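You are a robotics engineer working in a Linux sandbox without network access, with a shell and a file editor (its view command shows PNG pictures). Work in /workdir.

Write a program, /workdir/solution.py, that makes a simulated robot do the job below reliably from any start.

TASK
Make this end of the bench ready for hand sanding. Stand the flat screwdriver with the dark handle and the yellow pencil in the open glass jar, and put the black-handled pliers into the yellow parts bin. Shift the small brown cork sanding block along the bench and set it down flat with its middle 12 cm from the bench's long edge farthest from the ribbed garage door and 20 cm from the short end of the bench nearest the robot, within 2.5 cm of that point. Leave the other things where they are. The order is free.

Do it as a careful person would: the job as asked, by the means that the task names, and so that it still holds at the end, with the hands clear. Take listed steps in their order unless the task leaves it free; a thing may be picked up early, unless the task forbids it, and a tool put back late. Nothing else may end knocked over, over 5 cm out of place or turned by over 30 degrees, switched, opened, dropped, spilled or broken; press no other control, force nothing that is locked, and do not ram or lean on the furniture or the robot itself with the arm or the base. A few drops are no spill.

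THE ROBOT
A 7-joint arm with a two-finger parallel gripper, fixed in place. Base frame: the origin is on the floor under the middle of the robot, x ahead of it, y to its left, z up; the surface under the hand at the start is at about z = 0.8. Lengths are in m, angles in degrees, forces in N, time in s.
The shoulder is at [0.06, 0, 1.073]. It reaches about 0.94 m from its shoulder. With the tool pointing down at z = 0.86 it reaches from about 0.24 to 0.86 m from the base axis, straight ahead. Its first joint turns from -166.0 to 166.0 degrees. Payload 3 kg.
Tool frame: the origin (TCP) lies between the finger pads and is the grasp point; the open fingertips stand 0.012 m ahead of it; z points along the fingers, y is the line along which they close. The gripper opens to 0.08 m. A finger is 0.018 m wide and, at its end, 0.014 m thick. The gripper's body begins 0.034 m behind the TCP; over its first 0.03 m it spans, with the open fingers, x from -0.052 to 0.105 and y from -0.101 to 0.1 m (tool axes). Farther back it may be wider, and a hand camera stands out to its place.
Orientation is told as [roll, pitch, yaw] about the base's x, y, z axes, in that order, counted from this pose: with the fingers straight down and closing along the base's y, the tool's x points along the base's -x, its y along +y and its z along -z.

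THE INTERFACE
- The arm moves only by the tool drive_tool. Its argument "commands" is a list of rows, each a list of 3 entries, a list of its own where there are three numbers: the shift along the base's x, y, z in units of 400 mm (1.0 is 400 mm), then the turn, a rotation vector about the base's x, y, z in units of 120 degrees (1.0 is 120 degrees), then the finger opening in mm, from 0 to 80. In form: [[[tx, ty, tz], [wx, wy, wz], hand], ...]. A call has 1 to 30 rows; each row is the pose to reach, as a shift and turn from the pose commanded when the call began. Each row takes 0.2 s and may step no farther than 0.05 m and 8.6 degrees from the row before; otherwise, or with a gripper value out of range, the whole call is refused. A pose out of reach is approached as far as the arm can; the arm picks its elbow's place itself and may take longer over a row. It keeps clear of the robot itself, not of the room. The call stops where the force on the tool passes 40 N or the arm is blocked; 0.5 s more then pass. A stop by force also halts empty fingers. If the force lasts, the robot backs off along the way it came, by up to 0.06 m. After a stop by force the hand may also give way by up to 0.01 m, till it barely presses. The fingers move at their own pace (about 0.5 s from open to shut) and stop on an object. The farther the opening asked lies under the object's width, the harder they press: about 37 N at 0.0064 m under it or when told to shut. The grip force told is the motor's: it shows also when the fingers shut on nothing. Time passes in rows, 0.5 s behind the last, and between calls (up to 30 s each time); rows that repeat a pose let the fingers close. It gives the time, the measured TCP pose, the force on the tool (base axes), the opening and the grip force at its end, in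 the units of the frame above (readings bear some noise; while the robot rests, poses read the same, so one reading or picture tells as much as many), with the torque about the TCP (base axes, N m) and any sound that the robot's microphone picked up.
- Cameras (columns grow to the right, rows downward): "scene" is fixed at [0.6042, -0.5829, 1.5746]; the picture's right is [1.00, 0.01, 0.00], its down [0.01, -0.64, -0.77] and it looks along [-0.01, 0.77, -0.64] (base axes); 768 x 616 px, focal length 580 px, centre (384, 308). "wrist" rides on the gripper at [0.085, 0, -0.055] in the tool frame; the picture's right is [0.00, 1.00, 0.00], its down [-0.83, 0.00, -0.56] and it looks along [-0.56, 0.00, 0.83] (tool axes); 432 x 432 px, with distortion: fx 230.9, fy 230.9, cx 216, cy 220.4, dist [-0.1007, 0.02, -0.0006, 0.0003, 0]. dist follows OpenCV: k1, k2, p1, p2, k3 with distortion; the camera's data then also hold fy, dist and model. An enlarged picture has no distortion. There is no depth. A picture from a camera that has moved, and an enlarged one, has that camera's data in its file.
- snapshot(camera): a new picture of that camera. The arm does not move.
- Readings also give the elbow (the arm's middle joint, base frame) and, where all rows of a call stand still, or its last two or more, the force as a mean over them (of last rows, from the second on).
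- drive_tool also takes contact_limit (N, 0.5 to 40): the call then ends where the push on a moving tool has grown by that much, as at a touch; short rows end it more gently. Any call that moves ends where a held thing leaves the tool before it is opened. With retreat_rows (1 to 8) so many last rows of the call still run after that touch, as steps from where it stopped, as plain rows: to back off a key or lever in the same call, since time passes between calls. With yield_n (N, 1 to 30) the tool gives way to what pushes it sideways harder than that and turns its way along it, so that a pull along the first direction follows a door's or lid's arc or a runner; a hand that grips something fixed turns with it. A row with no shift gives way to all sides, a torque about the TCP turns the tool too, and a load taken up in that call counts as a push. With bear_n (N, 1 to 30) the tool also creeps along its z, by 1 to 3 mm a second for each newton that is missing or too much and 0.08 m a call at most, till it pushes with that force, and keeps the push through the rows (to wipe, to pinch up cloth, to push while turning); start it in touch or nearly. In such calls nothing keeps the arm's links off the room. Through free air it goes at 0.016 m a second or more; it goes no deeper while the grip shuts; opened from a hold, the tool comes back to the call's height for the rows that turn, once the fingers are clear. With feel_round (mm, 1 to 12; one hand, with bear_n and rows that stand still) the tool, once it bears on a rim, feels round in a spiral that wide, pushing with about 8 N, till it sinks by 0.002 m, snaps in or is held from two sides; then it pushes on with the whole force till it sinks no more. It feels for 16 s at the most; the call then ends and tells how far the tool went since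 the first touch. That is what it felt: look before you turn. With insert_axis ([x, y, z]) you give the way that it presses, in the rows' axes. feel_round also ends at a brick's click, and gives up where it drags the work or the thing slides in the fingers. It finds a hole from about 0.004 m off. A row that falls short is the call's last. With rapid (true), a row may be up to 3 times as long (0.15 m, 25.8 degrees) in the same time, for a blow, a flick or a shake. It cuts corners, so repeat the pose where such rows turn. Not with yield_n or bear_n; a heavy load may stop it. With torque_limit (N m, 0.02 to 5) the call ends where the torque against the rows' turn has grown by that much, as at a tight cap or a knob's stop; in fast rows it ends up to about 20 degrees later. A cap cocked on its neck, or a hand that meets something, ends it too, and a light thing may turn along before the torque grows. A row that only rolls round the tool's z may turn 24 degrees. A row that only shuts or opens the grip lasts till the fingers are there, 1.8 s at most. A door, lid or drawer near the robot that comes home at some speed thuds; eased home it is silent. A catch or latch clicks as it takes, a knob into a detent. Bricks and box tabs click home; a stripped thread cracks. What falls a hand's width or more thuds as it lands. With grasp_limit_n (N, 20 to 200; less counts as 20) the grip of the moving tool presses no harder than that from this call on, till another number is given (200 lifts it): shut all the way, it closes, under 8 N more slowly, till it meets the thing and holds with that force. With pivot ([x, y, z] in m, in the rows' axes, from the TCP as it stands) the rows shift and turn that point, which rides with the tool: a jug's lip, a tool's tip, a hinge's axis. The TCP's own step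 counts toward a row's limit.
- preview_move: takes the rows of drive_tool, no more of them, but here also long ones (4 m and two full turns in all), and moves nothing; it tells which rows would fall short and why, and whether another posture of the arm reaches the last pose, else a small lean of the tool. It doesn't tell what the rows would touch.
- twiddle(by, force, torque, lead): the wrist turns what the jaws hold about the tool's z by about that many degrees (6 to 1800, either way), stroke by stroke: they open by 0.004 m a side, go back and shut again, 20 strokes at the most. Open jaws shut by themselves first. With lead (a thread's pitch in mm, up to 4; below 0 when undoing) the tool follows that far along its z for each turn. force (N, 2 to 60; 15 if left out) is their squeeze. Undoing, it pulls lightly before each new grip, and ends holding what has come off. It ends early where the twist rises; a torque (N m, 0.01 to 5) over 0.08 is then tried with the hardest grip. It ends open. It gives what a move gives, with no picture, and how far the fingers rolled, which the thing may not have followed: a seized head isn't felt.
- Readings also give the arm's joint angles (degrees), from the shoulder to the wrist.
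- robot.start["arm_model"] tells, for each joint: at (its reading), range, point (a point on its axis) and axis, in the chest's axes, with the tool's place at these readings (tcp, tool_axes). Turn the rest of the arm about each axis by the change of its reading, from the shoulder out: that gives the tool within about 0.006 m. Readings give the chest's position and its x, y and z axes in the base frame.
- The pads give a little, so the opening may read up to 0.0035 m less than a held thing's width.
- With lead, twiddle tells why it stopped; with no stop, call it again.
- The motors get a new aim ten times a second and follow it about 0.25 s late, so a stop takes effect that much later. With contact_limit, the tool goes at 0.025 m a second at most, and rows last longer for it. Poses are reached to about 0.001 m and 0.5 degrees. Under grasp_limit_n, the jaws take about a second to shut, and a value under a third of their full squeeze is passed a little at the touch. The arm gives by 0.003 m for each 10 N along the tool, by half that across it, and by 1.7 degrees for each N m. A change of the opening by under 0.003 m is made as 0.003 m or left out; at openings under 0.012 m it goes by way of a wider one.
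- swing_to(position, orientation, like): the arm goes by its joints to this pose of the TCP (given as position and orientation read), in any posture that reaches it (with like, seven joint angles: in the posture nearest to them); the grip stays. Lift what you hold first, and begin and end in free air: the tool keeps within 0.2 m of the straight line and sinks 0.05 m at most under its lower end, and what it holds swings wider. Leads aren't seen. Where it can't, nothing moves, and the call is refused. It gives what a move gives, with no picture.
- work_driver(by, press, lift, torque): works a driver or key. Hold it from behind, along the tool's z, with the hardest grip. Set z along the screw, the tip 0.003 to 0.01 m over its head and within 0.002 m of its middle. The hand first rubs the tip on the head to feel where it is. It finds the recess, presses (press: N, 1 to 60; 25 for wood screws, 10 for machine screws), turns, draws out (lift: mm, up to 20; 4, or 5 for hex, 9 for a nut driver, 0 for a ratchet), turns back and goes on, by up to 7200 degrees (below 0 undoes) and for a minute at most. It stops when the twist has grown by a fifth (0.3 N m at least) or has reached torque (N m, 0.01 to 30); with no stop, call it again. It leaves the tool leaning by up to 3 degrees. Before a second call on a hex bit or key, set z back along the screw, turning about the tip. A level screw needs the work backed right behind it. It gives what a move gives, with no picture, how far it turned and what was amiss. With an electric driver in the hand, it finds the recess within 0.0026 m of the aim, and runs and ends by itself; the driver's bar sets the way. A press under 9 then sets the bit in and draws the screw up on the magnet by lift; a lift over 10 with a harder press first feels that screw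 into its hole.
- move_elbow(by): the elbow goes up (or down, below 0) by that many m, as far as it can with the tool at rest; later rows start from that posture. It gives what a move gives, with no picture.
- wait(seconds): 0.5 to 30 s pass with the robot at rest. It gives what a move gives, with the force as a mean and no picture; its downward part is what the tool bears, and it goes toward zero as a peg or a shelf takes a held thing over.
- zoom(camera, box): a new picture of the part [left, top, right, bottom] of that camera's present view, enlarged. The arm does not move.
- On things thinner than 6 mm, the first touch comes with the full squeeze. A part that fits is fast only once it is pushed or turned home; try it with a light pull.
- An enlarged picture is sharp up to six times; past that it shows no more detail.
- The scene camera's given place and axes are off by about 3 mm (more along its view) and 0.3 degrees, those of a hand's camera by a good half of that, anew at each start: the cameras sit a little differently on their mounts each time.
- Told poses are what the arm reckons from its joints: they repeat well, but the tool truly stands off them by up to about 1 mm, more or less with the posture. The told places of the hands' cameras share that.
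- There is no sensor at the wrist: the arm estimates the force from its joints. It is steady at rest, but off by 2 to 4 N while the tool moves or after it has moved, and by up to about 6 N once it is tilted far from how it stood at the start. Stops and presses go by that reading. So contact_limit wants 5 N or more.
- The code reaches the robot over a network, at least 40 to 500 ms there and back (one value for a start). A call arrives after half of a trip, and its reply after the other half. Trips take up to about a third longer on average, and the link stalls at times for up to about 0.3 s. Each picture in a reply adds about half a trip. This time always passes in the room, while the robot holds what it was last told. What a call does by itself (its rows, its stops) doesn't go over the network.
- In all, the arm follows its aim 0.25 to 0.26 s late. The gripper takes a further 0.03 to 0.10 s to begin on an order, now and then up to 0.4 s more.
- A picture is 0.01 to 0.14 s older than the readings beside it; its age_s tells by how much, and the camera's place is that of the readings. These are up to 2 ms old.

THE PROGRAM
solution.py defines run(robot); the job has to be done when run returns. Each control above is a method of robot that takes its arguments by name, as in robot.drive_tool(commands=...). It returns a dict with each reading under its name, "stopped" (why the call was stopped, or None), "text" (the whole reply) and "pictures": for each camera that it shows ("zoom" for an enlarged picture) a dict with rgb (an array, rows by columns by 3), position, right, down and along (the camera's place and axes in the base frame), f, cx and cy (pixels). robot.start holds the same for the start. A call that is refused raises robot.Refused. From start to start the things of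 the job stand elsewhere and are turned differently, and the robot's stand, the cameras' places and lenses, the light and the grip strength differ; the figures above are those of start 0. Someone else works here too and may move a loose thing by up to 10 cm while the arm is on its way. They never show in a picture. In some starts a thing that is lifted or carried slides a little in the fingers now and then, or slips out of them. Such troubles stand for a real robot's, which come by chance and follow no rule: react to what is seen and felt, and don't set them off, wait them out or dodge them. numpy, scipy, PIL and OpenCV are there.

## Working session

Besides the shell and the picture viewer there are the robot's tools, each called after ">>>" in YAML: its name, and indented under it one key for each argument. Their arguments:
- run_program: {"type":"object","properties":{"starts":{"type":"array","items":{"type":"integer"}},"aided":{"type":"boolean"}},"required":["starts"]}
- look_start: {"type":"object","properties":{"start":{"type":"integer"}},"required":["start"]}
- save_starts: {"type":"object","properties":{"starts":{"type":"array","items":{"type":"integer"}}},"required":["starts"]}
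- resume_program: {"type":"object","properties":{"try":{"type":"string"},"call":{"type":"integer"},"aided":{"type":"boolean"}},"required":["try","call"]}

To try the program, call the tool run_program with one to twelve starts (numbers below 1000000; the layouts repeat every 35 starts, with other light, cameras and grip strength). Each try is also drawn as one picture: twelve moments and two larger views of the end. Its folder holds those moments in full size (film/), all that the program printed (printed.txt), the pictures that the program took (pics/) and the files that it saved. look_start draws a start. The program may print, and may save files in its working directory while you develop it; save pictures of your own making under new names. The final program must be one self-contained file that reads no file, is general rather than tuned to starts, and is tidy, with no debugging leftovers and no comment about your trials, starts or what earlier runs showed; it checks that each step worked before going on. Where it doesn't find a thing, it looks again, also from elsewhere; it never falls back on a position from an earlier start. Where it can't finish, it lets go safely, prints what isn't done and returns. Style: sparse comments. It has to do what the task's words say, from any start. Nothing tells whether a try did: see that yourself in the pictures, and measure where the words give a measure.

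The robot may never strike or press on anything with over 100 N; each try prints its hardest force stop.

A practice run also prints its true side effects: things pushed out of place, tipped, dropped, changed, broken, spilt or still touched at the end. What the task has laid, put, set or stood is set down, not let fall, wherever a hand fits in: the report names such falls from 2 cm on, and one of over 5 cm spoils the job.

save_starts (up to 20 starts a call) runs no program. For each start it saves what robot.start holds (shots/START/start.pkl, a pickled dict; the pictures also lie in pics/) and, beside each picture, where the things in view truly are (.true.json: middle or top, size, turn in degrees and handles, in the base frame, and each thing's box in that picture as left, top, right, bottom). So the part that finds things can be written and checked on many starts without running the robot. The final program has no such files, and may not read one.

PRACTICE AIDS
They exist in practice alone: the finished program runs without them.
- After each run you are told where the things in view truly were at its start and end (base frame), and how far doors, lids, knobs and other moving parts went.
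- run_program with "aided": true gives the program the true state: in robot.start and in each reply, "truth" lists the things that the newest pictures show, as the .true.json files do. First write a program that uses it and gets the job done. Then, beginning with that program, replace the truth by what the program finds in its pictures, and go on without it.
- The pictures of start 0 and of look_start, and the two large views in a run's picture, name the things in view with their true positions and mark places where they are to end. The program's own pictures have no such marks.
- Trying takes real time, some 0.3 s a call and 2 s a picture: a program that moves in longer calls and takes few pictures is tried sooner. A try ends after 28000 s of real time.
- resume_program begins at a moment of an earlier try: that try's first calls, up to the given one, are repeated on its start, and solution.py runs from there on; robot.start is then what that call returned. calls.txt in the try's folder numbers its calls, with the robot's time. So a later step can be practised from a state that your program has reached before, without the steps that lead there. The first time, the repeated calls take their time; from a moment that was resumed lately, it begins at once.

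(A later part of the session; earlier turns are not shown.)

```bash
cd /workdir && cat src/h_job.py
```

```text
# ---------------------------------------------------------------- the job

class Eyes:
    def __init__(self, robot, arm):
        self.robot, self.arm = robot, arm
        self.cameras = {"scene": Camera(1.0), "wrist": Camera(0.6)}
        self.scene = self.snapshot("scene")

    def view(self, camera, picture):
        """A picture with the robot itself blanked out."""
        view, arm = View(picture, self.cameras[camera]), self.arm
        solids = [apply(arm.pose, part) for part in fingers(arm.opening) + [PALM]]
        if camera == "scene":
            solids += arm.kinematics.solids(arm.joints) + [apply(arm.pose, part) for part in FITTINGS]
        view.hide(solids, 3)
        return view

    def snapshot(self, camera):
        return self.view(camera, self.robot.snapshot(camera=camera)["pictures"][camera])

    def zoom(self, points, radius):
        """An enlarged scene picture of everything within the radius of the points."""
        pixels = self.scene.project(np.reshape(points, (-1, 1, 3)) + np.vstack([radius * circle(12), 0.16 * UP]))
        low, high = (np.nan_to_num(bound(pixels, (0, 1))).clip(0, self.scene.size) for bound in (np.min, np.max))
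        size = self.scene.size * np.clip(((high - low) / self.scene.size).max(), 0.2, 1)
        low = np.clip((low + high - size) / 2, 0, self.scene.size - size)
        reply = self.robot.zoom(camera="scene", box=[int(value) for value in (*low, *(low + size))])
        return self.view("scene", reply["pictures"]["zoom"])

    def look(self, points, radius=0.24):
        return [self.snapshot("wrist"), self.zoom(points, radius)]


class Load:
    """A thing in the hand: where it lay, how it was taken, how it is held now and at what slope it stops sagging."""

    def __init__(self, name, origin, tool):
        self.name, self.origin = name, origin
        hold = np.linalg.inv(origin) @ tool
        self.taken = self.hold = aligned(hold) if name in TOOLS else hold
        self.hang = 0.0

    def pose(self, tool):
        return tool @ np.linalg.inv(self.hold)

    def points(self):
        """The loaded hand in the tool frame, with room for the pliers' heavy head to swing down."""
        swing = (self.name == "pliers") * (PLIERS.reach + abs(pads_of(self.hold)[0]) - 0.035)
        return np.vstack([loaded_hand(self.name, self.hold), swing * circle(24)[:, [0, 2, 1]]])


def displacement(a, b):
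    ends = [(-0.07, 0, 0), (0.07, 0, 0)]
    return np.linalg.norm(apply(a, ends) - apply(b, ends), axis=1).max()


class Job:
    def __init__(self, robot):
        self.robot = robot
        self.arm = Arm(robot)
        self.eyes = Eyes(robot, self.arm)
        self.planner = Planner(self.arm.kinematics)
        self.things = self.planner.things
        self.goal = None
        self.load = None
        self.done = set()
        self.tours = 0

    # -- moving

    def move(self, poses, **options):
        stopped = self.arm.follow(poses, **options)
        if self.load and stopped:
            self.arm.set_grip(0)
        if self.load and self.arm.opening < 0.0025:
            name, self.load = self.load.name, None
            raise Trouble(f"the {name} slipped out of the fingers")
        return stopped

    def route(self, goal):
        points = self.load.points() if self.load else hand_points(0.08)
        return self.planner.route(self.arm.aim, self.arm.joints, goal, points)

    def column(self, pose, start, end):
        return self.arm.kinematics.raised(pose, span(start, end, 0.02))

    def rise(self):
        foot = self.arm.aim
        height = self.route(foot)[0][0, 2, 3] - foot[2, 3]
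        if height > 0.002:
            way = self.column(foot, 0, height)
            self.move(way[1:2], step=0.007)
            self.move(way[2:])

    def travel(self, goal):
        """Go up, and across to above the goal."""
        self.rise()
        path, joints = self.route(goal)
        stopped = self.move(path)
        if stopped == FELL_SHORT:
            self.move([shift(z=0.06) @ self.arm.aim])
            stopped = self.arm.swing(shift(z=0.06) @ path[-1], joints)
            if stopped is None or stopped == FELL_SHORT:
                stopped = self.move(path[-1:])
        if stopped:
            self.planner.failures.append(goal)
            raise Trouble(f"the hand did not get to its place: {stopped}")
        self.arm.lift_elbow(joints)

    def descend(self, goal, height=0.0):
        """Go down to a height over the goal, unless something is in the way."""
        start = max(self.arm.aim[2, 3] - goal[2, 3], height)
        return self.move(self.column(goal, start, height), contact_limit=8)

    def lower(self, way):
        """Go down to a way and feel along it; gives how far from its end the hand has stopped."""
        stopped = self.descend(way[0])
        curved = len(way) > 2 and apart(self.arm.pose, way[0])[0] < 0.03
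        for _ in range(3 if curved else not stopped):
            passed = np.argmin(apart(self.arm.pose, way[:-1])[0])
            if not self.move(way[passed + 1:], step=0.002, contact_limit=6) or apart(self.arm.pose, way[-1])[0] < 0.015:
                break
        return apart(self.arm.pose, way[-1])[0]

    # -- looking

    def tour(self, bench):
        """Pictures of this end of the bench from four places; each tour has places of its own."""
        wobble = 0.05 * circle(5)[2 * self.tours % 5] * (self.tours > 0)
        spots = apply(bench, np.array([(0.17, 0.2, 0), (0.17, -0.18, 0), (0.5, -0.18, 0), (0.5, 0.2, 0)]) + wobble)
        bearings = self.arm.kinematics.bearing(spots)
        way = 1 if self.arm.kinematics.bearing(self.arm.pose[:3, 3]) < bearings.mean() else -1
        spots = spots[np.argsort(way * bearings)]
        rolls = np.radians([-50, 10, 70, 130])[::(-1) ** self.tours]
        self.tours += 1
        views = []
        for k, (spot, roll) in enumerate(zip(spots, rolls)):
            self.hover_over(spot, roll)
            views += self.eyes.look(spots[(k + 2) % 4], 0.26)
        return views

    def hover_over(self, spot, roll):
        pose = self.planner.viewpoint(spot, roll)
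        if pose is not None:
            with contextlib.suppress(Trouble):
                self.travel(pose)

    def measure_bench(self):
        views = [self.eyes.scene, self.eyes.snapshot("wrist")]
        bench = find_bench(views)
        for _ in range(3):
            views = views[:2] + views[2:][-8:] + self.tour(bench)
            before, bench = bench, find_bench(views)
            side = door_side(views, bench)
            if side and apart(before, bench)[0] < 0.1:
                break
        if not side:
            raise Trouble("could not make out the garage door")
        calibrate(views, bench)
        self.planner.bench = bench = fit_bench(views, bench)
        self.goal = apply(bench, [(GOAL_FROM_END, -side * (BENCH_WIDTH / 2 - GOAL_FROM_EDGE), 0)])[0]
        return views

    def survey(self):
        """Find everything that stands or lies on this end of the bench."""
        views = self.measure_bench() if self.goal is None else self.tour(self.planner.bench)
        grid = Grid(self.planner.bench, (0, 0.9), (-BENCH_WIDTH / 2, BENCH_WIDTH / 2), 0.002)
        bare = bare_bench(views, grid)
        learn_colours(views, grid, bare)
        for name in PARTS:
            if name in TOOLS and name in self.done:
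                continue
            finder = Finder(name, views, self.things)
            finds = [finder.search(self.planner.bench)]
            finds += [finder.fit(self.things[name])] if name in self.things else []
            pose, likeness = max(finds, key=lambda found: found[1])
            note(name, pose, likeness)
            if likeness > CONVINCING[name]:
                self.things[name] = pose
            elif name in HELD_WIDTHS:
                self.things.pop(name, None)
        self.planner.mark_clutter(grid, bare)

    def refresh(self, views, needed=None):
        """Bring the things near the hand up to date; gives how far the farthest has moved."""
        moved = 0.0
        for name, known in list(self.things.items()):
            if name != needed and apart(known, self.arm.pose)[0] > 0.45:
                continue
            finder = Finder(name, [view for view in views if view.overlooks(known)], self.things)
            before, sight = finder.likeness(known), finder.in_sight(known)
            if sight < 0.3 or (name != needed and before > CONVINCING[name]):
                continue
            pose, likeness = finder.track(self.planner.bench, known)
            distance = displacement(pose, known)
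            note(name, pose, likeness, before, sight)
            if likeness > max(CONVINCING[name], before + 0.05 + 5 * min(distance, 0.02)):
                self.things[name], moved = pose, max(moved, distance)
            elif name == needed and sight > 0.6 and max(likeness, before) < 0.6 * CONVINCING[name]:
                raise Trouble(f"the {name} is not where it was")
        return moved

    def recheck_hold(self, views):
        """See whether the held thing has turned or slid; gives by how much."""
        load = self.load
        before, sag = load.pose(self.arm.pose), tilt_of(load.hold)
        hold = load.hold
        load.hold = Finder(load.name, views, {}).in_hand(self.arm.pose, load.hold)
        note_hold(load.name, hold, load.hold)
        after = load.pose(self.arm.pose)
        if tilt_of(load.hold) > sag + PIVOT:
            load.hang = max(load.hang, np.arcsin(-after[2, 0]))
        return displacement(before, after)

    def is_inside(self, name, views):
        container = self.things[CONTAINERS[name]]
        if CONTAINERS[name] == "bin":
            share = Finder("bin", views, self.things).dark_share(container)
            note_text(f"dark share {share:.3f}")
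            return share > SEEN_INSIDE[name]
        pose, likeness = Finder(name, views, {}).in_jar(container)
        note(name + " in jar", pose, likeness)
        if likeness > SEEN_INSIDE[name]:
            self.planner.standing[name] = np.linalg.inv(container) @ pose
        return likeness > SEEN_INSIDE[name]

    def confirm(self, name):
        """Look for a tool in its container, from other places if need be."""
        for roll in (None, 0, 1.6):
            spot = self.things[CONTAINERS[name]][:3, 3]
            if roll is not None:
                self.hover_over(spot, roll)
            views = self.eyes.look(spot + 0.05 * UP, 0.16)
            self.refresh(views)
            if self.is_inside(name, views):
                return
        self.planner.standing.pop(name, None)
        raise Trouble(f"cannot see the {name} in the {CONTAINERS[name]}")

    # -- handling

    def take(self, name, choose):
        """Pick a thing up; choose gives a hold and places for it, and is asked again whenever things have moved."""
        self.arm.grip = OPEN_TO_TAKE[name]
        for _ in range(4):
            hold, places = choose()
            self.travel(self.things[name] @ hold)
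            if self.approach(name, hold):
                break
        else:
            raise Trouble(f"could not get the fingers round the {name}")
        self.arm.set_grip(0)
        if not HELD_WIDTHS[name][0] < self.arm.opening < HELD_WIDTHS[name][1]:
            self.let_go(OPEN_TO_TAKE[name])
            self.planner.failures.append(self.things[name] @ hold)
            raise Trouble(f"the fingers did not close on the {name}")
        self.load = Load(name, self.things.pop(name), self.arm.pose)
        self.rise()
        if name == "block" and self.arm.opening < BLOCK_WIDTH + 0.001:
            self.load.taken = self.load.hold = aligned(self.load.hold)
        self.recheck_hold(self.eyes.look(self.arm.pose[:3, 3] - 0.1 * UP, 0.2))
        return places

    def approach(self, name, hold):
        """Go down to a hold in stages, looking before and after each; False if the plan no longer fits."""
        def disturbed():
            return self.refresh(self.eyes.look(self.things[name][:3, 3]), name) > 0.008

        if disturbed():
            return False
        goal, slack = self.things[name] @ hold, 0.005 * (name in ("pencil", "pliers"))
        blocked = self.descend(goal, 0.06)
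        if not blocked:
            if disturbed():
                return False
            goal = self.things[name] @ hold
            blocked = self.lower(shift(z=[0.012, -slack]) @ goal) > slack + 0.004
        if blocked:
            if not disturbed():
                self.planner.failures.append(goal)
            return False
        if slack:
            self.move([shift(z=max(0.0008, goal[2, 3] - 0.002 - self.arm.pose[2, 3])) @ self.arm.pose])
        return not disturbed()

    def let_go(self, opening):
        self.load = None
        self.arm.set_grip(opening)
        self.rise()

    def bring(self, plan, needed=None):
        """Bring the held thing above the way that plan gives, until a fresh look finds nothing changed."""
        for looks_left in (3, 2, 1, 0):
            way, *rest = plan()
            self.travel(way[0])
            if looks_left:
                views = self.eyes.look([np.r_[way[0, :2, 3], BENCH_Z], self.arm.pose[:3, 3] - 0.1 * UP], 0.2)
                if max(self.refresh(views, needed), self.recheck_hold(views)) < 0.003:
                    break
        return way, *rest

    def lay(self, places, cost):
        """Set the held thing down on the bench, at the best of the places."""
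        load = self.load
        for _ in range(2):
            way, place = self.bring(lambda: self.planner.laying(load.name, load.taken, load.hold, places, cost))
            if self.lower(way) < 0.035:
                break
            self.planner.failures.append(way[0])
        else:
            raise Trouble(f"the {load.name} met something on its way down")
        self.things[load.name] = place
        self.let_go(OPEN_TO_TAKE[load.name])
        self.refresh(self.eyes.look(place[:3, 3]), load.name)

    def put_in(self):
        """Stand the held tool on the floor of its container and let go."""
        load, container = self.load, CONTAINERS[self.load.name]

        def plan():
            cost, way = self.planner.putting(load.name, load.hold, load.hang)
            if np.isinf(cost):
                raise Trouble(f"the {load.name} cannot be brought into the {container} as it is held")
            return way, cost

        for slack in (0.02, 0.03, 0.04):
            way, cost = self.bring(plan, container)
            left = self.lower(way)
            note_text(f"put {load.name}: cost {cost/1000:.4f} left {left:.3f}")
            if self.refresh(self.eyes.look(self.things[container][:3, 3]), container) < 0.025:
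                if left < slack:
                    break
                self.planner.failures.append(way[0])
        else:
            raise Trouble(f"the {load.name} did not go down into the {container}")
        if container == "jar":
            self.planner.standing[load.name] = np.linalg.inv(self.things["jar"]) @ load.pose(self.arm.pose)
        self.let_go(OPEN_TO_LEAVE[load.name])

    def put_aside(self):
        """Set whatever is still in the hand down on the bench, and bring the hand clear."""
        with contextlib.suppress(Trouble):
            if self.load:
                self.lay(*self.planner.free_places(self.load.name, [self.load.origin[:3, 3], self.goal]))
        with contextlib.suppress(Trouble):
            if self.load:
                back = self.load.origin @ self.load.taken
                self.travel(back)
                self.lower(shift(z=[0.02, -0.005]) @ back)
                self.let_go(OPEN_TO_TAKE[self.load.name])
        with contextlib.suppress(Trouble):
            self.rise()

    def stow(self, name):
        for may_move in (True, True, False):
            places = self.take(name, lambda: self.planner.for_tool(name, self.goal, may_move))
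            if places is None:
                break
            self.lay(*places)
        self.put_in()
        self.confirm(name)

    def shift_block(self):
        self.refresh(self.eyes.look(self.things["block"][:3, 3]), "block")
        for tolerance in (0.01, 0.012, 0.015, 0.02):
            if np.linalg.norm((self.things["block"][:3, 3] - self.goal)[:2]) < tolerance:
                return
            self.lay(*self.take("block", lambda: self.planner.for_block(self.goal)))
        raise Trouble("the block is not at its place")

    def attempt(self, name):
        for thing in [CONTAINERS.get(name, name)] + ["sander"] * (self.tours < 3):
            if thing not in self.things:
                raise Trouble(f"cannot find the {thing}")
        if name == "block":
            self.shift_block()
        elif name in self.things:
            self.done.discard("block")
            self.stow(name)
        else:
            self.confirm(name)

    def run(self):
        tries = dict.fromkeys(["pencil", "pliers", "screwdriver", "block"], 0)
        stale = True
        while steps := [name for name in tries if name not in self.done and tries[name] < 6]:
            name = min(steps, key=lambda name: tries[name] // 2 + 1.5 * (name == "block"))
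            self.planner.margin = 0.011 if tries[name] < 2 else 0.005
            try:
                if self.load:
                    raise Trouble("the hand is not free")
                if stale:
                    self.survey()
                    stale = False
                self.attempt(name)
                self.done.add(name)
            except (Trouble, self.robot.Refused) as trouble:
                print(f"{name}: {trouble}")
                tries[name] += 1
                self.put_aside()
                stale = True
        for name in tries:
            if name not in self.done:
                print(f"Not done: the {name}.")


def run(robot):
    Job(robot).run()
```

```bash
cd /workdir && cat src/c_shapes.py src/d_plan.py
```

```text
# ---------------------------------------------------------------- shapes

def tapered_box(levels, step):
    """Surface points of a solid given as (z, x_low, x_high, y_low, y_high) levels."""
    levels = np.array(levels, float)
    points = []
    for k, (a, b) in enumerate(zip(levels, levels[1:])):
        ts = span(0, 1, step / abs(b[0] - a[0]))
        for t in ts:
            z, x0, x1, y0, y1 = a + t * (b - a)
            x, y = combos(span(x0, x1, step), span(y0, y1, step))
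            cap = (k == 0 and t == 0) or (k == len(levels) - 2 and t == 1)
            keep = cap | np.isin(x, (x0, x1)) | np.isin(y, (y0, y1))
            points.append(np.c_[x, y, np.full(len(x), z)][keep])
    return np.vstack(points)


FINGER = tapered_box([(0.012, -0.009, 0.009, 0, 0.0148), (-0.005, -0.009, 0.009, 0, 0.015),
                      (-0.022, -0.0105, 0.0105, 0.012, 0.0265), (-0.034, -0.0105, 0.0105, 0.012, 0.0265)], 0.0065)
PALM = np.vstack([
    tapered_box([(-0.034, -0.019, 0.019, -0.1, 0.1), (-0.05, -0.023, 0.023, -0.104, 0.104)], 0.009),
    tapered_box([(-0.06, -0.025, 0.025, -0.104, 0.104), (-0.1, -0.032, 0.032, -0.104, 0.104),
                 (-0.16, -0.04, 0.04, -0.1, 0.1)], 0.022)])
FITTINGS = [
    tapered_box([(-0.044, -0.053, -0.03, -0.017, 0.017), (-0.084, -0.053, -0.03, -0.017, 0.017)], 0.01),
    tapered_box([(-0.048, 0.085, 0.1, -0.014, 0.014), (-0.06, 0.073, 0.107, -0.014, 0.014),
                 (-0.09, 0.073, 0.107, -0.014, 0.014)], 0.012),
    np.array([(0.03 + 0.045 * t, y, -0.087 + 0.02 * t) for t in span(0, 1, 0.2) for y in (-0.006, 0.006)]),
    np.vstack([0.048 * circle(14) + z * UP for z in span(-0.1, -0.29, 0.03)])]
HAND_BODY = np.vstack([PALM] + FITTINGS)
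PAD_Z = 0.0035
CAMERA = frame(np.array([[0, 1, 0], [-0.829, 0, -0.559], [-0.559, 0, 0.829]]).T, [0.085, 0, -0.055])


def fingers(opening):
    finger = FINGER + [0, opening / 2, 0]
    return [finger, finger * [1, -1, 1]]


def hand_points(opening):
    return np.vstack(fingers(opening) + [HAND_BODY])


class Tool:
    """A long thing made of tubes, each a list of (x, y, radius) stations; +x is its working end."""

    def __init__(self, name, tubes, axis_height, pitch=0.0):
        self.name = name
        self.tubes = [np.array(t, float) for t in tubes]
        self.resting = shift(z=axis_height) @ turn("y", pitch)
        self.reach = max(t[:, 0].max() for t in self.tubes)
        self.balls = np.vstack([np.c_[[np.interp(span(t[0, 0], t[-1, 0], 0.004), t[:, 0], c) for c in t.T]].T
                                for t in self.tubes])

    def points(self, grow=0.0):
        around = np.roll(circle(8), 1, axis=1)
        return np.vstack([[x, y, 0] + (r + grow) * around for x, y, r in self.balls[::2].tolist() + [self.balls[-1]]])

    def width(self, x):
        near = self.balls[np.abs(self.balls[:, 0] - x) < 0.008]
        return 2 * (np.abs(near[:, 1]) + near[:, 2]).max() if len(near) else 0.0


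PENCIL = Tool("pencil", [[(-0.0735, 0, 0.0036), (0.057, 0, 0.0038), (0.0735, 0, 0.0008)]], 0.0037)
SCREWDRIVER = Tool("screwdriver", [[
    (-0.1075, 0, 0.009), (-0.103, 0, 0.0135), (-0.085, 0, 0.0157), (-0.043, 0, 0.0157), (-0.02, 0, 0.0108),
    (-0.006, 0, 0.0125), (0.003, 0, 0.008), (0.005, 0, 0.003), (0.1075, 0, 0.003)]], 0.0125, np.radians(3))
PLIERS = Tool("pliers", [
    [(-0.0865, 0.0205 * k, 0.0058), (-0.04, 0.0208 * k, 0.0062), (-0.01, 0.0185 * k, 0.0066),
     (0.013, 0.0145 * k, 0.0068), (0.016, 0.0135 * k, 0.004), (0.036, 0.007 * k, 0.005),
     (0.069, 0.0062 * k, 0.0062), (0.0865, 0.0035 * k, 0.0035)] for k in (-1, 1)], 0.0075)

# Boxes (x_low, x_high, y_low, y_high, height) in the thing's own frame.
BLOCK_BOXES = [(-BLOCK_LENGTH / 2, BLOCK_LENGTH / 2, -BLOCK_WIDTH / 2, BLOCK_WIDTH / 2, BLOCK_HEIGHT)]
SANDER_BOXES = [(-0.065, 0.122, -0.055, 0.055, 0.05), (-0.02, 0.12, -0.04, 0.04, 0.177), (-0.115, 0, -0.022, 0.022, 0.165),
                (-0.085, 0.138, -0.058, 0.058, 0.026), (-0.18, -0.11, -0.012, 0.012, 0.13)]
BIN_BOXES = [(-0.1175, 0.1175, -0.075, -0.068, BIN_HEIGHT), (-0.1175, 0.1175, 0.068, 0.075, BIN_HEIGHT),
             (-0.1175, -0.105, -0.075, 0.075, BIN_HEIGHT), (0.11, 0.1175, -0.075, 0.075, BIN_HEIGHT),
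             (-0.1175, 0.1175, -0.075, 0.075, BIN_FLOOR)]


class Terrain:
    """Heights of whatever the hand has to stay above."""
    CELL, HALF = 0.002, 1.3

    def __init__(self, level=0.0):
        self.heights = np.full((int(2 * self.HALF / self.CELL),) * 2, BENCH_Z + level, np.float32)

    def cells(self, points):
        index = np.clip(((points[..., :2] + self.HALF) / self.CELL).astype(np.int32), 0, len(self.heights) - 1)
        return index[..., 0], index[..., 1]

    def window(self, pose, radius):
        """The cells round a pose, and their coordinates in its frame."""
        low = np.clip(((pose[:2, 3] - radius + self.HALF) / self.CELL).astype(int), 0, len(self.heights))
        high = np.clip(low + int(2 * radius / self.CELL) + 2, 0, len(self.heights))
        x, y = np.meshgrid(*[(np.arange(a, b) + 0.5) * self.CELL - self.HALF - c
                             for a, b, c in zip(low, high, pose[:2, 3])], indexing="ij")
        c, s = np.cos(heading(pose)), np.sin(heading(pose))
        return self.heights[low[0]:high[0], low[1]:high[1]], c * x + s * y, c * y - s * x

    def add_boxes(self, pose, boxes, side, top):
        cells, x, y = self.window(pose, 1.5 * np.abs(boxes)[:, :4].max() + side)
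        for x0, x1, y0, y1, height in boxes:
            inside = np.hypot(x - np.clip(x, x0, x1), y - np.clip(y, y0, y1)) <= side
            cells[inside] = np.maximum(cells[inside], BENCH_Z + height + (top if height > 0.01 else 0))

    def add_ring(self, pose, inner, outer, height):
        cells, x, y = self.window(pose, outer)
        inside = (np.hypot(x, y) >= inner) & (np.hypot(x, y) <= outer)
        cells[inside] = np.maximum(cells[inside], BENCH_Z + height)

    def add_tool(self, pose, tool, side, top):
        for centre, radius in zip(apply(pose, tool.balls * [1, 1, 0]), tool.balls[:, 2]):
            self.add_ring(shift(*centre), 0, radius + side, centre[2] - BENCH_Z + radius + top)

    def clearance(self, points):
        """How far each set of points could sink."""
        return (points[..., 2] - self.heights[self.cells(points)]).min(-1)

    def gap(self, poses, points):
        poses, points = poses.reshape(-1, 4, 4).astype(np.float32), points.astype(np.float32)
        return np.concatenate([self.clearance(apply(poses[k:k + 400], points)) for k in range(0, len(poses), 400)]
                              + [np.zeros(0)])



# ---------------------------------------------------------------- planning

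TOOLS = {tool.name: tool for tool in (PENCIL, SCREWDRIVER, PLIERS)}
CONTAINERS = {"pencil": "jar", "screwdriver": "jar", "pliers": "bin"}
HELD_WIDTHS = {"pencil": (0.003, 0.011), "screwdriver": (0.018, 0.036), "pliers": (0.018, 0.062), "block": (0.054, 0.074)}
OPEN_TO_TAKE = {"pencil": 0.026, "screwdriver": 0.05, "pliers": 0.076, "block": 0.08}
OPEN_TO_LEAVE = {"pencil": 0.014, "screwdriver": 0.046, "pliers": 0.066, "block": 0.08}
TRAVEL_HEIGHT = 0.18
PIVOT = np.radians(7)


def body_points(name, grow=0.0):
    if name in TOOLS:
        return TOOLS[name].points(grow)
    x, y = BLOCK_LENGTH / 2 + grow, BLOCK_WIDTH / 2 + grow
    return tapered_box([(0, -x, x, -y, y), (BLOCK_HEIGHT, -x, x, -y, y)], 0.01)


def resting(name):
    return TOOLS[name].resting if name in TOOLS else np.eye(4)


def half_length(name):
    return TOOLS[name].reach if name in TOOLS else BLOCK_LENGTH / 2


def loaded_hand(name, hold):
    return np.vstack([hand_points(OPEN_TO_LEAVE[name]), apply(np.linalg.inv(hold), body_points(name))])


def holds(name, stations, tilts, skews=(0,), offsets=(0,)):
    """Tool poses in the frame of a lying thing, for pads at the stations and fingers leaning by the tilts."""
    station, tilt, skew, offset, flip = combos(stations, np.radians(tilts), np.radians(skews), offsets, (0, np.pi))
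    corner = 0.0085 * np.cos(tilt) + 0.009 * np.abs(np.sin(tilt))
    middle = {"pencil": 0, "screwdriver": 0.0145, "pliers": 0, "block": 0.015}[name]
    pads = shift(station, offset, np.maximum(middle, corner + 0.001))
    poses = pads @ turn("z", skew) @ turn("y", -tilt) @ turn("z", flip) @ frame(TOOL_DOWN, PAD_Z * UP)
    return np.linalg.inv(resting(name)) @ poses


# Holds by one end reach down into a container; holds near the middle carry a thing from place to place.
END_HOLDS = {
    "pencil": np.vstack([holds("pencil", [-0.059], [0, 20, 32, 45]), holds("pencil", [0.048], [-32, -45])]),
    "screwdriver": holds("screwdriver", [-0.075], [-15, 0, 15, 30, 42]),
    "pliers": holds("pliers", [-0.066], [0, 15, 30, 42]),
}
LEVEL_HOLDS = {
    "pencil": holds("pencil", [0, -0.03, 0.03, -0.055, 0.05], [0, -20, 20, -40, 40], [0, -20, 20]),
    "screwdriver": holds("screwdriver", [-0.045, -0.08, -0.012], [0, -20, 20, -40, 40], [0, -15, 15]),
    "pliers": np.vstack([holds("pliers", [-0.015, -0.04, -0.07], [0, -20, 20, -40, 40], [0, -10, 10]),
                         holds("pliers", [0.05], [0, -20, 20, -40, 40], [0, -15, 15], [0, -0.017, 0.017])]),
    "block": holds("block", [0, -0.022, 0.022, -0.042, 0.042], [0, -15, 15, -30, 30, -43, 43], [0, -9, 9, -16, 16]),
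}


def pads_of(hold):
    return hold[:3, 3] + PAD_Z * hold[:3, 2]


def tilt_of(hold):
    return np.arctan2(hold[0, 2], -hold[2, 2])


def swung(hold, angle):
    """The hold after the thing has turned between the pads; a positive angle lowers its working end."""
    return shift(*pads_of(hold)) @ turn("y", -angle) @ shift(*-pads_of(hold)) @ hold


def aligned(hold):
    """The hold after a tool has lined itself up between the closing pads."""
    x, y, z = pads_of(hold)
    return shift(x, 0, z) @ turn("z", np.arctan(hold[0, 1] / hold[1, 1])) @ shift(-x, -y, -z) @ hold


def easing(places, hold, tip, steeper, pivot):
    """Tool poses that set a thing's tip down and then lower the rest of it round the tip, to places @ hold.

    On the way the thing's slope lessens by steeper, and it turns between the pads by pivot."""
    lead = np.sign(tip) * PIVOT
    share = np.linspace(1, 0, 7).reshape((-1,) + (1,) * (places.ndim - 2))
    poses = places @ shift(tip) @ turn("y", share * (steeper + lead)) @ shift(-tip) @ swung(hold, share * (pivot + lead))
    return shift(z=0.008 * share ** 4) @ poses


def jar_places(name, hold):
    """Poses of a tool standing on the jar's floor, and how far its middle would sink from each."""
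    bearing, lean, foot = combos(np.radians(np.arange(0, 360, 12)), np.radians([-21, -16, -8, 0, 6, 12, 17, 21]),
                                 span(-0.024, 0.024, 0.006))
    end = -np.sign(hold[0, 3])
    poses = (turn("z", bearing) @ shift(foot, 0, JAR_FLOOR + 0.001) @ turn("y", np.pi / 2 - lean)
             @ turn("z", (end < 0) * np.pi) @ shift(-end * TOOLS[name].reach))
    return poses, 0.075 * (np.cos(lean) - np.cos(0.55)) + 0.05 * np.abs(foot)


def bin_places():
    """Poses of the pliers with the nose on the bin's floor, their slopes, and how far their middle would sink."""
    bearing, slope, x, y, roll = combos(np.radians(np.arange(0, 360, 15)),
                                        np.radians([27, 30, 33, 37, 42, 48, 55, 62, 70]),
                                        span(-0.08, 0.08, 0.02), span(-0.04, 0.04, 0.02), np.radians([-32, -16, 0, 16, 32]))
    noses = shift(x, y, BIN_FLOOR + 0.003) @ turn("z", bearing)
    poses = noses @ turn("y", slope) @ turn("x", roll) @ shift(-PLIERS.reach)
    handles = np.abs(apply(noses, [(-0.16, 0, 0)])[:, 0, :2]) + 0.02
    leaning = np.clip((handles - [BIN_LENGTH / 2, BIN_WIDTH / 2]).max(1), 0, 0.08)
    return poses, slope, poses[:, 2, 3] + 0.05 * np.hypot(*poses[:, :2, 3].T) + 0.015 * np.abs(roll) + 0.3 * leaning


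def cheapest(cost, extra):
    """The least of cost + extra(indices), and its index; extra is worked out only while it can matter."""
    best, order = (np.inf, None), np.argsort(cost)
    for batch in np.split(order, np.arange(200, len(order), 200))[:15]:
        if not len(batch) or cost[batch[0]] >= best[0] - 0.2:
            break
        total = cost[batch] + extra(batch)
        best = least(best, (total.min(), batch[np.argmin(total)]))
    return best


def least(*plans):
    return min(plans, key=lambda plan: plan[0])


class Planner:
    """Chooses holds and tool poses. Costs are in centimetres of fall, or what is judged as bad as that."""

    def __init__(self, kinematics):
        self.kinematics = kinematics
        self.bench = None
        self.things = {}
        self.standing = {}
        self.clutter = Terrain()
        self.failures = []
        self.margin = 0.011

    def terrain(self, without=None, close=None):
        """Everything but one thing, with a margin; a narrow one round the thing that is being worked on."""
        terrain = Terrain()
        for name, pose in self.things.items():
            side, top = (0.004, 0.004) if name == close else (self.margin, 0.7 * self.margin)
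            if name == without:
                continue
            if name in TOOLS:
                terrain.add_tool(pose, TOOLS[name], 0.4 * side, 0.4 * top)
            elif name == "block":
                terrain.add_boxes(pose, BLOCK_BOXES, 0.4 * side, 0.4 * top)
            elif name == "jar":
                terrain.add_ring(pose, 0, JAR_RADIUS, JAR_FLOOR)
                terrain.add_ring(pose, JAR_MOUTH - side, JAR_RADIUS + self.margin, JAR_HEIGHT + top)
            else:
                terrain.add_boxes(pose, BIN_BOXES if name == "bin" else SANDER_BOXES, side, top)
        if "screwdriver" in self.standing:
            terrain.add_tool(self.things["jar"] @ self.standing["screwdriver"], SCREWDRIVER, self.margin, 0.01)
        return terrain

    def canopy(self):
        """The level above which the hand may travel."""
        canopy = Terrain(TRAVEL_HEIGHT)
        if "sander" in self.things:
            canopy.add_boxes(self.things["sander"], SANDER_BOXES, 0.04, 0.03)
        if "screwdriver" in self.standing:
            canopy.add_ring(self.things["jar"], 0, 0.13, 2 * SCREWDRIVER.reach + 0.025)
        return canopy

    def mark_clutter(self, grid, bare):
        """Treat whatever is neither bare bench nor a known thing as a low obstacle."""
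        known = self.terrain()
        near = ndimage.binary_dilation(known.heights[known.cells(grid.points)] > BENCH_Z + 0.001, iterations=14)
        blobs = ndimage.binary_dilation(ndimage.binary_opening(~bare & ~near, iterations=4), iterations=12) & ~near
        self.clutter = Terrain()
        self.clutter.heights[self.clutter.cells(grid.points[blobs])] = BENCH_Z + 0.035
        self.clutter.heights = ndimage.maximum_filter(self.clutter.heights, 3)

    def on_bench(self, points, margin):
        local = apply(np.linalg.inv(self.bench), points)
        return (local[..., 0] > margin) & (np.abs(local[..., 1]) < BENCH_WIDTH / 2 - margin)

    def fits(self, terrain, poses, points):
        """Which of the tool poses are within reach and clear of everything."""
        free = (self.kinematics.stretch(poses) < FULL_STRETCH) & (poses[:, 2, 2] < -0.1)
        for some in (points[::9], points):
            free[free] = terrain.gap(poses[free], some) > 0
        return free

    def posture(self, terrain, poses, points):
        """Cost of the arm's posture at the poses, and on the way up from them to travel height."""
        q, cost = self.kinematics.solve(poses)
        cost[terrain.clearance(self.kinematics.links(q)) < 0.012] = np.inf
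        from_column = np.linalg.norm(apply(poses, HAND_BODY[::5])[..., :2] - self.kinematics.shoulder[:2], axis=-1)
        cost += np.where(from_column.min(1) < 0.14, np.inf, 20 * np.maximum(0, 0.2 - from_column.min(1)))
        good = np.isfinite(cost)
        if good.any():
            lift = np.maximum(0, -self.canopy().gap(poses[good], points))
            top = self.kinematics.raised(poses[good], lift)
            drawn = np.linalg.norm((top - poses[good])[:, :2, 3], axis=1)
            way = self.kinematics.raised(poses[good][drawn > 0], span(0.15, 1, 0.15)[:, None] * lift[drawn > 0])
            drawn[drawn > 0] += np.where(terrain.gap(way, points).reshape(len(way), -1).min(0) < 0, np.inf, 0)
            cost[good] = np.maximum(cost[good], self.kinematics.solve(top, q[good])[1]) + 10 * drawn
        for failure in self.failures:
            distance, angle = apart(failure, poses)
            cost += 2.5 * ((distance < 0.03) & (angle < 0.25))
        return cost

    def reaching(self, name, poses, terrain):
        """Cost of bringing the open hand down to each of the poses."""
        cost = np.full(len(poses), np.inf)
        points = hand_points(OPEN_TO_TAKE[name])
        free = self.fits(terrain, poses, points)
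        if free.any():
            cost[free] = self.posture(terrain, poses[free], points) + 1.5 * (self.clutter.gap(poses[free], HAND_BODY) < 0)
        return cost

    def taking(self, name, options):
        return self.reaching(name, self.things[name] @ options, self.terrain(close=name))

    def into_jar(self, name, hold):
        """Cost and last stretch of the way that stands a tool in the jar, as deep as the hand allows."""
        terrain = self.terrain(name, "jar")
        poses, settle = jar_places(name, hold)
        poses, cost = self.things["jar"] @ poses, 100 * settle
        if name == "screwdriver" and "pencil" in self.standing:
            pencil = apply(self.things["jar"] @ self.standing["pencil"], body_points("pencil"))
            handle = apply(poses, [(-0.02, 0, 0)])[:, 0]
            cost += 60 * np.maximum(0, 0.035 - np.linalg.norm((handle - pencil[pencil[:, 2].argmax()])[:, :2], axis=1))
        tools = shift(z=-0.004) @ poses @ hold
        gap = np.maximum(0, -terrain.gap(tools, hand_points(OPEN_TO_LEAVE[name])))
        tools = shift(z=gap) @ tools
        fits = (gap < 0.045) & (self.kinematics.stretch(tools) < FULL_STRETCH) & (tools[:, 2, 2] < -0.1)
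        fits[fits] = terrain.gap(shift(z=0.012) @ poses[fits], body_points(name, 0.003)) > 0
        cost, k = cheapest(np.where(fits, cost + 150 * gap, np.inf),
                           lambda some: self.posture(terrain, tools[some], loaded_hand(name, hold)))
        return cost, None if k is None else shift(z=[0.016, 0]) @ tools[k]

    def into_bin(self, hold, hang):
        """Cost and last stretch of the way that lays the pliers in the bin; they sag at slopes under hang."""
        terrain, hand = self.terrain("pliers", "bin"), hand_points(OPEN_TO_LEAVE["pliers"])
        body = body_points("pliers", 0.003)[::3]
        places, slopes, settle = bin_places()
        places = self.things["bin"] @ places
        steeper = np.maximum(PIVOT, hang - slopes)
        best = (np.inf, None)
        for sag, pivot in zip(*combos(np.radians([0, 20, 40]), np.radians([7, 22, 37, 55]))) if hang else [(0, PIVOT)]:
            first, last = swung(hold, sag), swung(hold, sag - pivot)
            cost = 100 * settle + sag + 0.3 * pivot
            k = np.flatnonzero((cost < best[0]) & ((sag == 0) | (steeper > PIVOT)))
            k = k[self.fits(terrain, places[k] @ last, hand)]
            k = k[terrain.gap(shift(z=0.012) @ places[k], body) > 0]
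            ways = easing(places[k], last, PLIERS.reach, steeper[k], pivot)
            fits = terrain.gap(shift(z=0.004) @ ways[0] @ np.linalg.inv(first), body) > 0
            for poses in ways[:-1:2]:
                fits[fits] = self.fits(terrain, poses[fits], hand)
            total, at = cheapest(np.where(fits, cost[k], np.inf), lambda some: np.maximum(
                self.posture(terrain, ways[0, some], loaded_hand("pliers", first)),
                self.posture(terrain, ways[-1, some], hand)))
            if total < best[0]:
                best = (total, ways[:, at])
        return best

    def putting(self, name, hold, hang=0.0):
        return self.into_bin(hold, hang) if name == "pliers" else self.into_jar(name, hold)

    def free_places(self, name, around):
        """Poses on the bench, round the given points, at which the thing could lie, and the cost of each."""
        x, y, angle = combos(span(-0.12, 0.12, 0.04), span(-0.12, 0.12, 0.04), np.radians(np.arange(0, 360, 20)))
        poses = np.vstack([flat(point[0] + x, point[1] + y, angle) for point in around])
        near, far = (body_points(name, grow)[::3] * [1, 1, 0] + 0.0015 * UP for grow in (0.012, 0.035))
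        terrain = self.terrain(name)
        poses = poses[self.on_bench(apply(poses, near), 0.025).all(1) & (terrain.gap(poses, near) > 0)]
        cost = 4 * (self.clutter.gap(poses, near) < 0) + (terrain.gap(poses, far) < 0)
        return poses @ resting(name), cost + 3 * np.linalg.norm(poses[:, :3, 3] - around[0], axis=1)

    def carrying(self, name, places, place_cost):
        """Moving a thing level to one of the places: cost, hold and place."""
        options, terrain = LEVEL_HOLDS[name], self.terrain(name)
        skew, tilt, station, offset = np.abs(options[:, (0, 0, 0, 1), (1, 2, 3, 3)]).T
        take_cost = self.taking(name, options) + 6 * skew + 0.5 * tilt + 15 * station + 80 * offset
        best = (np.inf, None, None)
        for k in np.argsort(take_cost):
            if not len(places) or take_cost[k] + np.min(place_cost) >= best[0] - 0.05:
                break
            hold = aligned(options[k]) if name in TOOLS else options[k]
            total = take_cost[k] + place_cost + self.reaching(name, places @ hold, terrain)
            best = least(best, (total.min(), options[k], places[np.argmin(total)]))
        return best

    def laying(self, name, taken, hold, places, cost):
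        """Cost, last stretch of the way, and place for laying down a thing that may have sagged since it was taken."""
        terrain, hand = self.terrain(), hand_points(OPEN_TO_TAKE[name])
        level = shift(pads_of(hold)[0] - pads_of(taken)[0]) @ taken
        sag = tilt_of(hold) - tilt_of(taken)
        if abs(sag) > PIVOT:
            ways = easing(places, level, np.sign(sag) * half_length(name), sag, sag)
        else:
            ways = shift(z=[[0.02], [0]]) @ places @ level
        fits = terrain.gap(shift(z=0.005) @ places, body_points(name)) > 0
        for poses in ways:
            fits[fits] = self.fits(terrain, shift(z=0.003) @ poses[fits], hand)
        total, k = cheapest(np.where(fits, cost, np.inf), lambda some: np.maximum(
            self.posture(terrain, ways[0, some], hand), self.posture(terrain, ways[-1, some], hand)))
        if k is None or np.isinf(total):
            raise Trouble(f"found no room to set the {name} down")
        return np.vstack([ways[:, k], shift(z=[-0.008]) @ ways[-1, k]]), places[k]

    def for_tool(self, name, spare, may_move):
        """The hold to take a tool by, and the places to lay it first if it cannot go straight in."""
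        options = END_HOLDS[name]
        put = np.array([self.putting(name, hold)[0] for hold in options])
        direct = put + self.taking(name, options)
        plan = (direct.min(), options[np.argmin(direct)], None)
        if may_move and direct.min() > put.min() + 3:
            places, cost = self.free_places(name, [spare, self.things[name][:3, 3]])
            terrain = self.terrain(name)
            cost += np.min([put[k] + self.reaching(name, places @ options[k], terrain) for k in np.argsort(put)[:4]], 0)
            few = np.argsort(cost)[:200]
            total, hold, _ = self.carrying(name, places[few], cost[few] + 1.5)
            plan = least(plan, (total, hold, (places[few], cost[few])))
        if np.isinf(plan[0]):
            raise Trouble(f"found no way to bring the {name} into the {CONTAINERS[name]}")
        return plan[1:]

    def for_block(self, goal):
        """The hold to take the block by, and its poses at the goal; it had best lie along the bench."""
        angle = np.radians(np.arange(0, 360, 15))
        places = flat(*goal[:2], heading(self.bench) + angle)
        free = self.terrain("block").gap(shift(z=0.001) @ places, body_points("block")) > 0
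        places, cost = places[free], 0.3 * np.abs(np.sin(angle[free]))
        total, hold, _ = self.carrying("block", places, cost)
        if np.isinf(total):
            raise Trouble("found no way to bring the block to its place")
        return hold, (places, cost)

    def viewpoint(self, spot, roll):
        """A tool pose from which the wrist camera looks down on a spot."""
        lean, spin, distance = combos(np.radians(span(-20, 50, 10)), roll + np.radians(span(-40, 40, 20)), (0.42, 0.48))
        poses = (shift(*spot) @ turn("z", self.kinematics.bearing(spot)) @ turn("y", -lean) @ turn("z", spin)
                 @ shift(z=distance) @ turn("y", np.radians(15)) @ frame(TOOL_DOWN, 0) @ shift(*-CAMERA[:3, 3]))
        cost = self.kinematics.solve(poses)[1] + 3 * lean ** 2 + 0.5 * (spin - roll) ** 2
        cost += 20 * np.maximum(0, 0.3 - np.linalg.norm(poses[:, :2, 3] - self.kinematics.shoulder[:2], axis=1))
        cost[apply(poses, HAND_BODY)[..., 2].min(1) < BENCH_Z + 0.26] = np.inf
        return poses[np.argmin(cost)] if np.isfinite(cost.min()) else None

    def route(self, start, joints, goal, points):
        """Poses up from the start and across, at travel height, to above the goal."""
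        canopy = self.canopy()

        def lifted(poses, seeds):
            for _ in range(2):
                poses = self.kinematics.raised(poses, np.maximum(0, -canopy.gap(poses, points)))
            q, cost = self.kinematics.solve(poses, seeds)
            low_links = np.maximum(0, -0.015 - canopy.clearance(self.kinematics.links(q)))
            return self.kinematics.raised(poses, low_links), q, cost

        ends, q, _ = lifted(np.array([start, goal]), np.vstack([joints, self.kinematics.solve(goal[None])[0]]))
        t = np.linspace(0, 1, int(np.abs(q[1] - q[0]).max() / 0.12 + apart(*ends)[0] / 0.08) + 2)[:, None]
        seeds = q[0] + t * (q[1] - q[0])
        by_joints = self.kinematics.forward(seeds)[0]
        by_joints[[0, -1]] = ends
        straight = by_joints.copy()
        straight[:, :3, 3] = ends[0, :3, 3] + t * (ends[1, :3, 3] - ends[0, :3, 3])
        offset = straight[:, :2, 3] - self.kinematics.shoulder[:2]
        radius = np.linalg.norm(offset, axis=1, keepdims=True)
        straight[:, :2, 3] += unit(offset) * np.maximum(0, min(radius[0, 0], radius[-1, 0], 0.38) - radius)
        path, _, cost = lifted(straight, seeds)
        if np.isinf(cost[1:-1]).any():
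            path = lifted(by_joints, seeds)[0]
        heights = path[:, 2, 3]
        path[1:-1] = self.kinematics.raised(path, ndimage.maximum_filter1d(heights, 3) - heights)[1:-1]
        return path, q[1]
```

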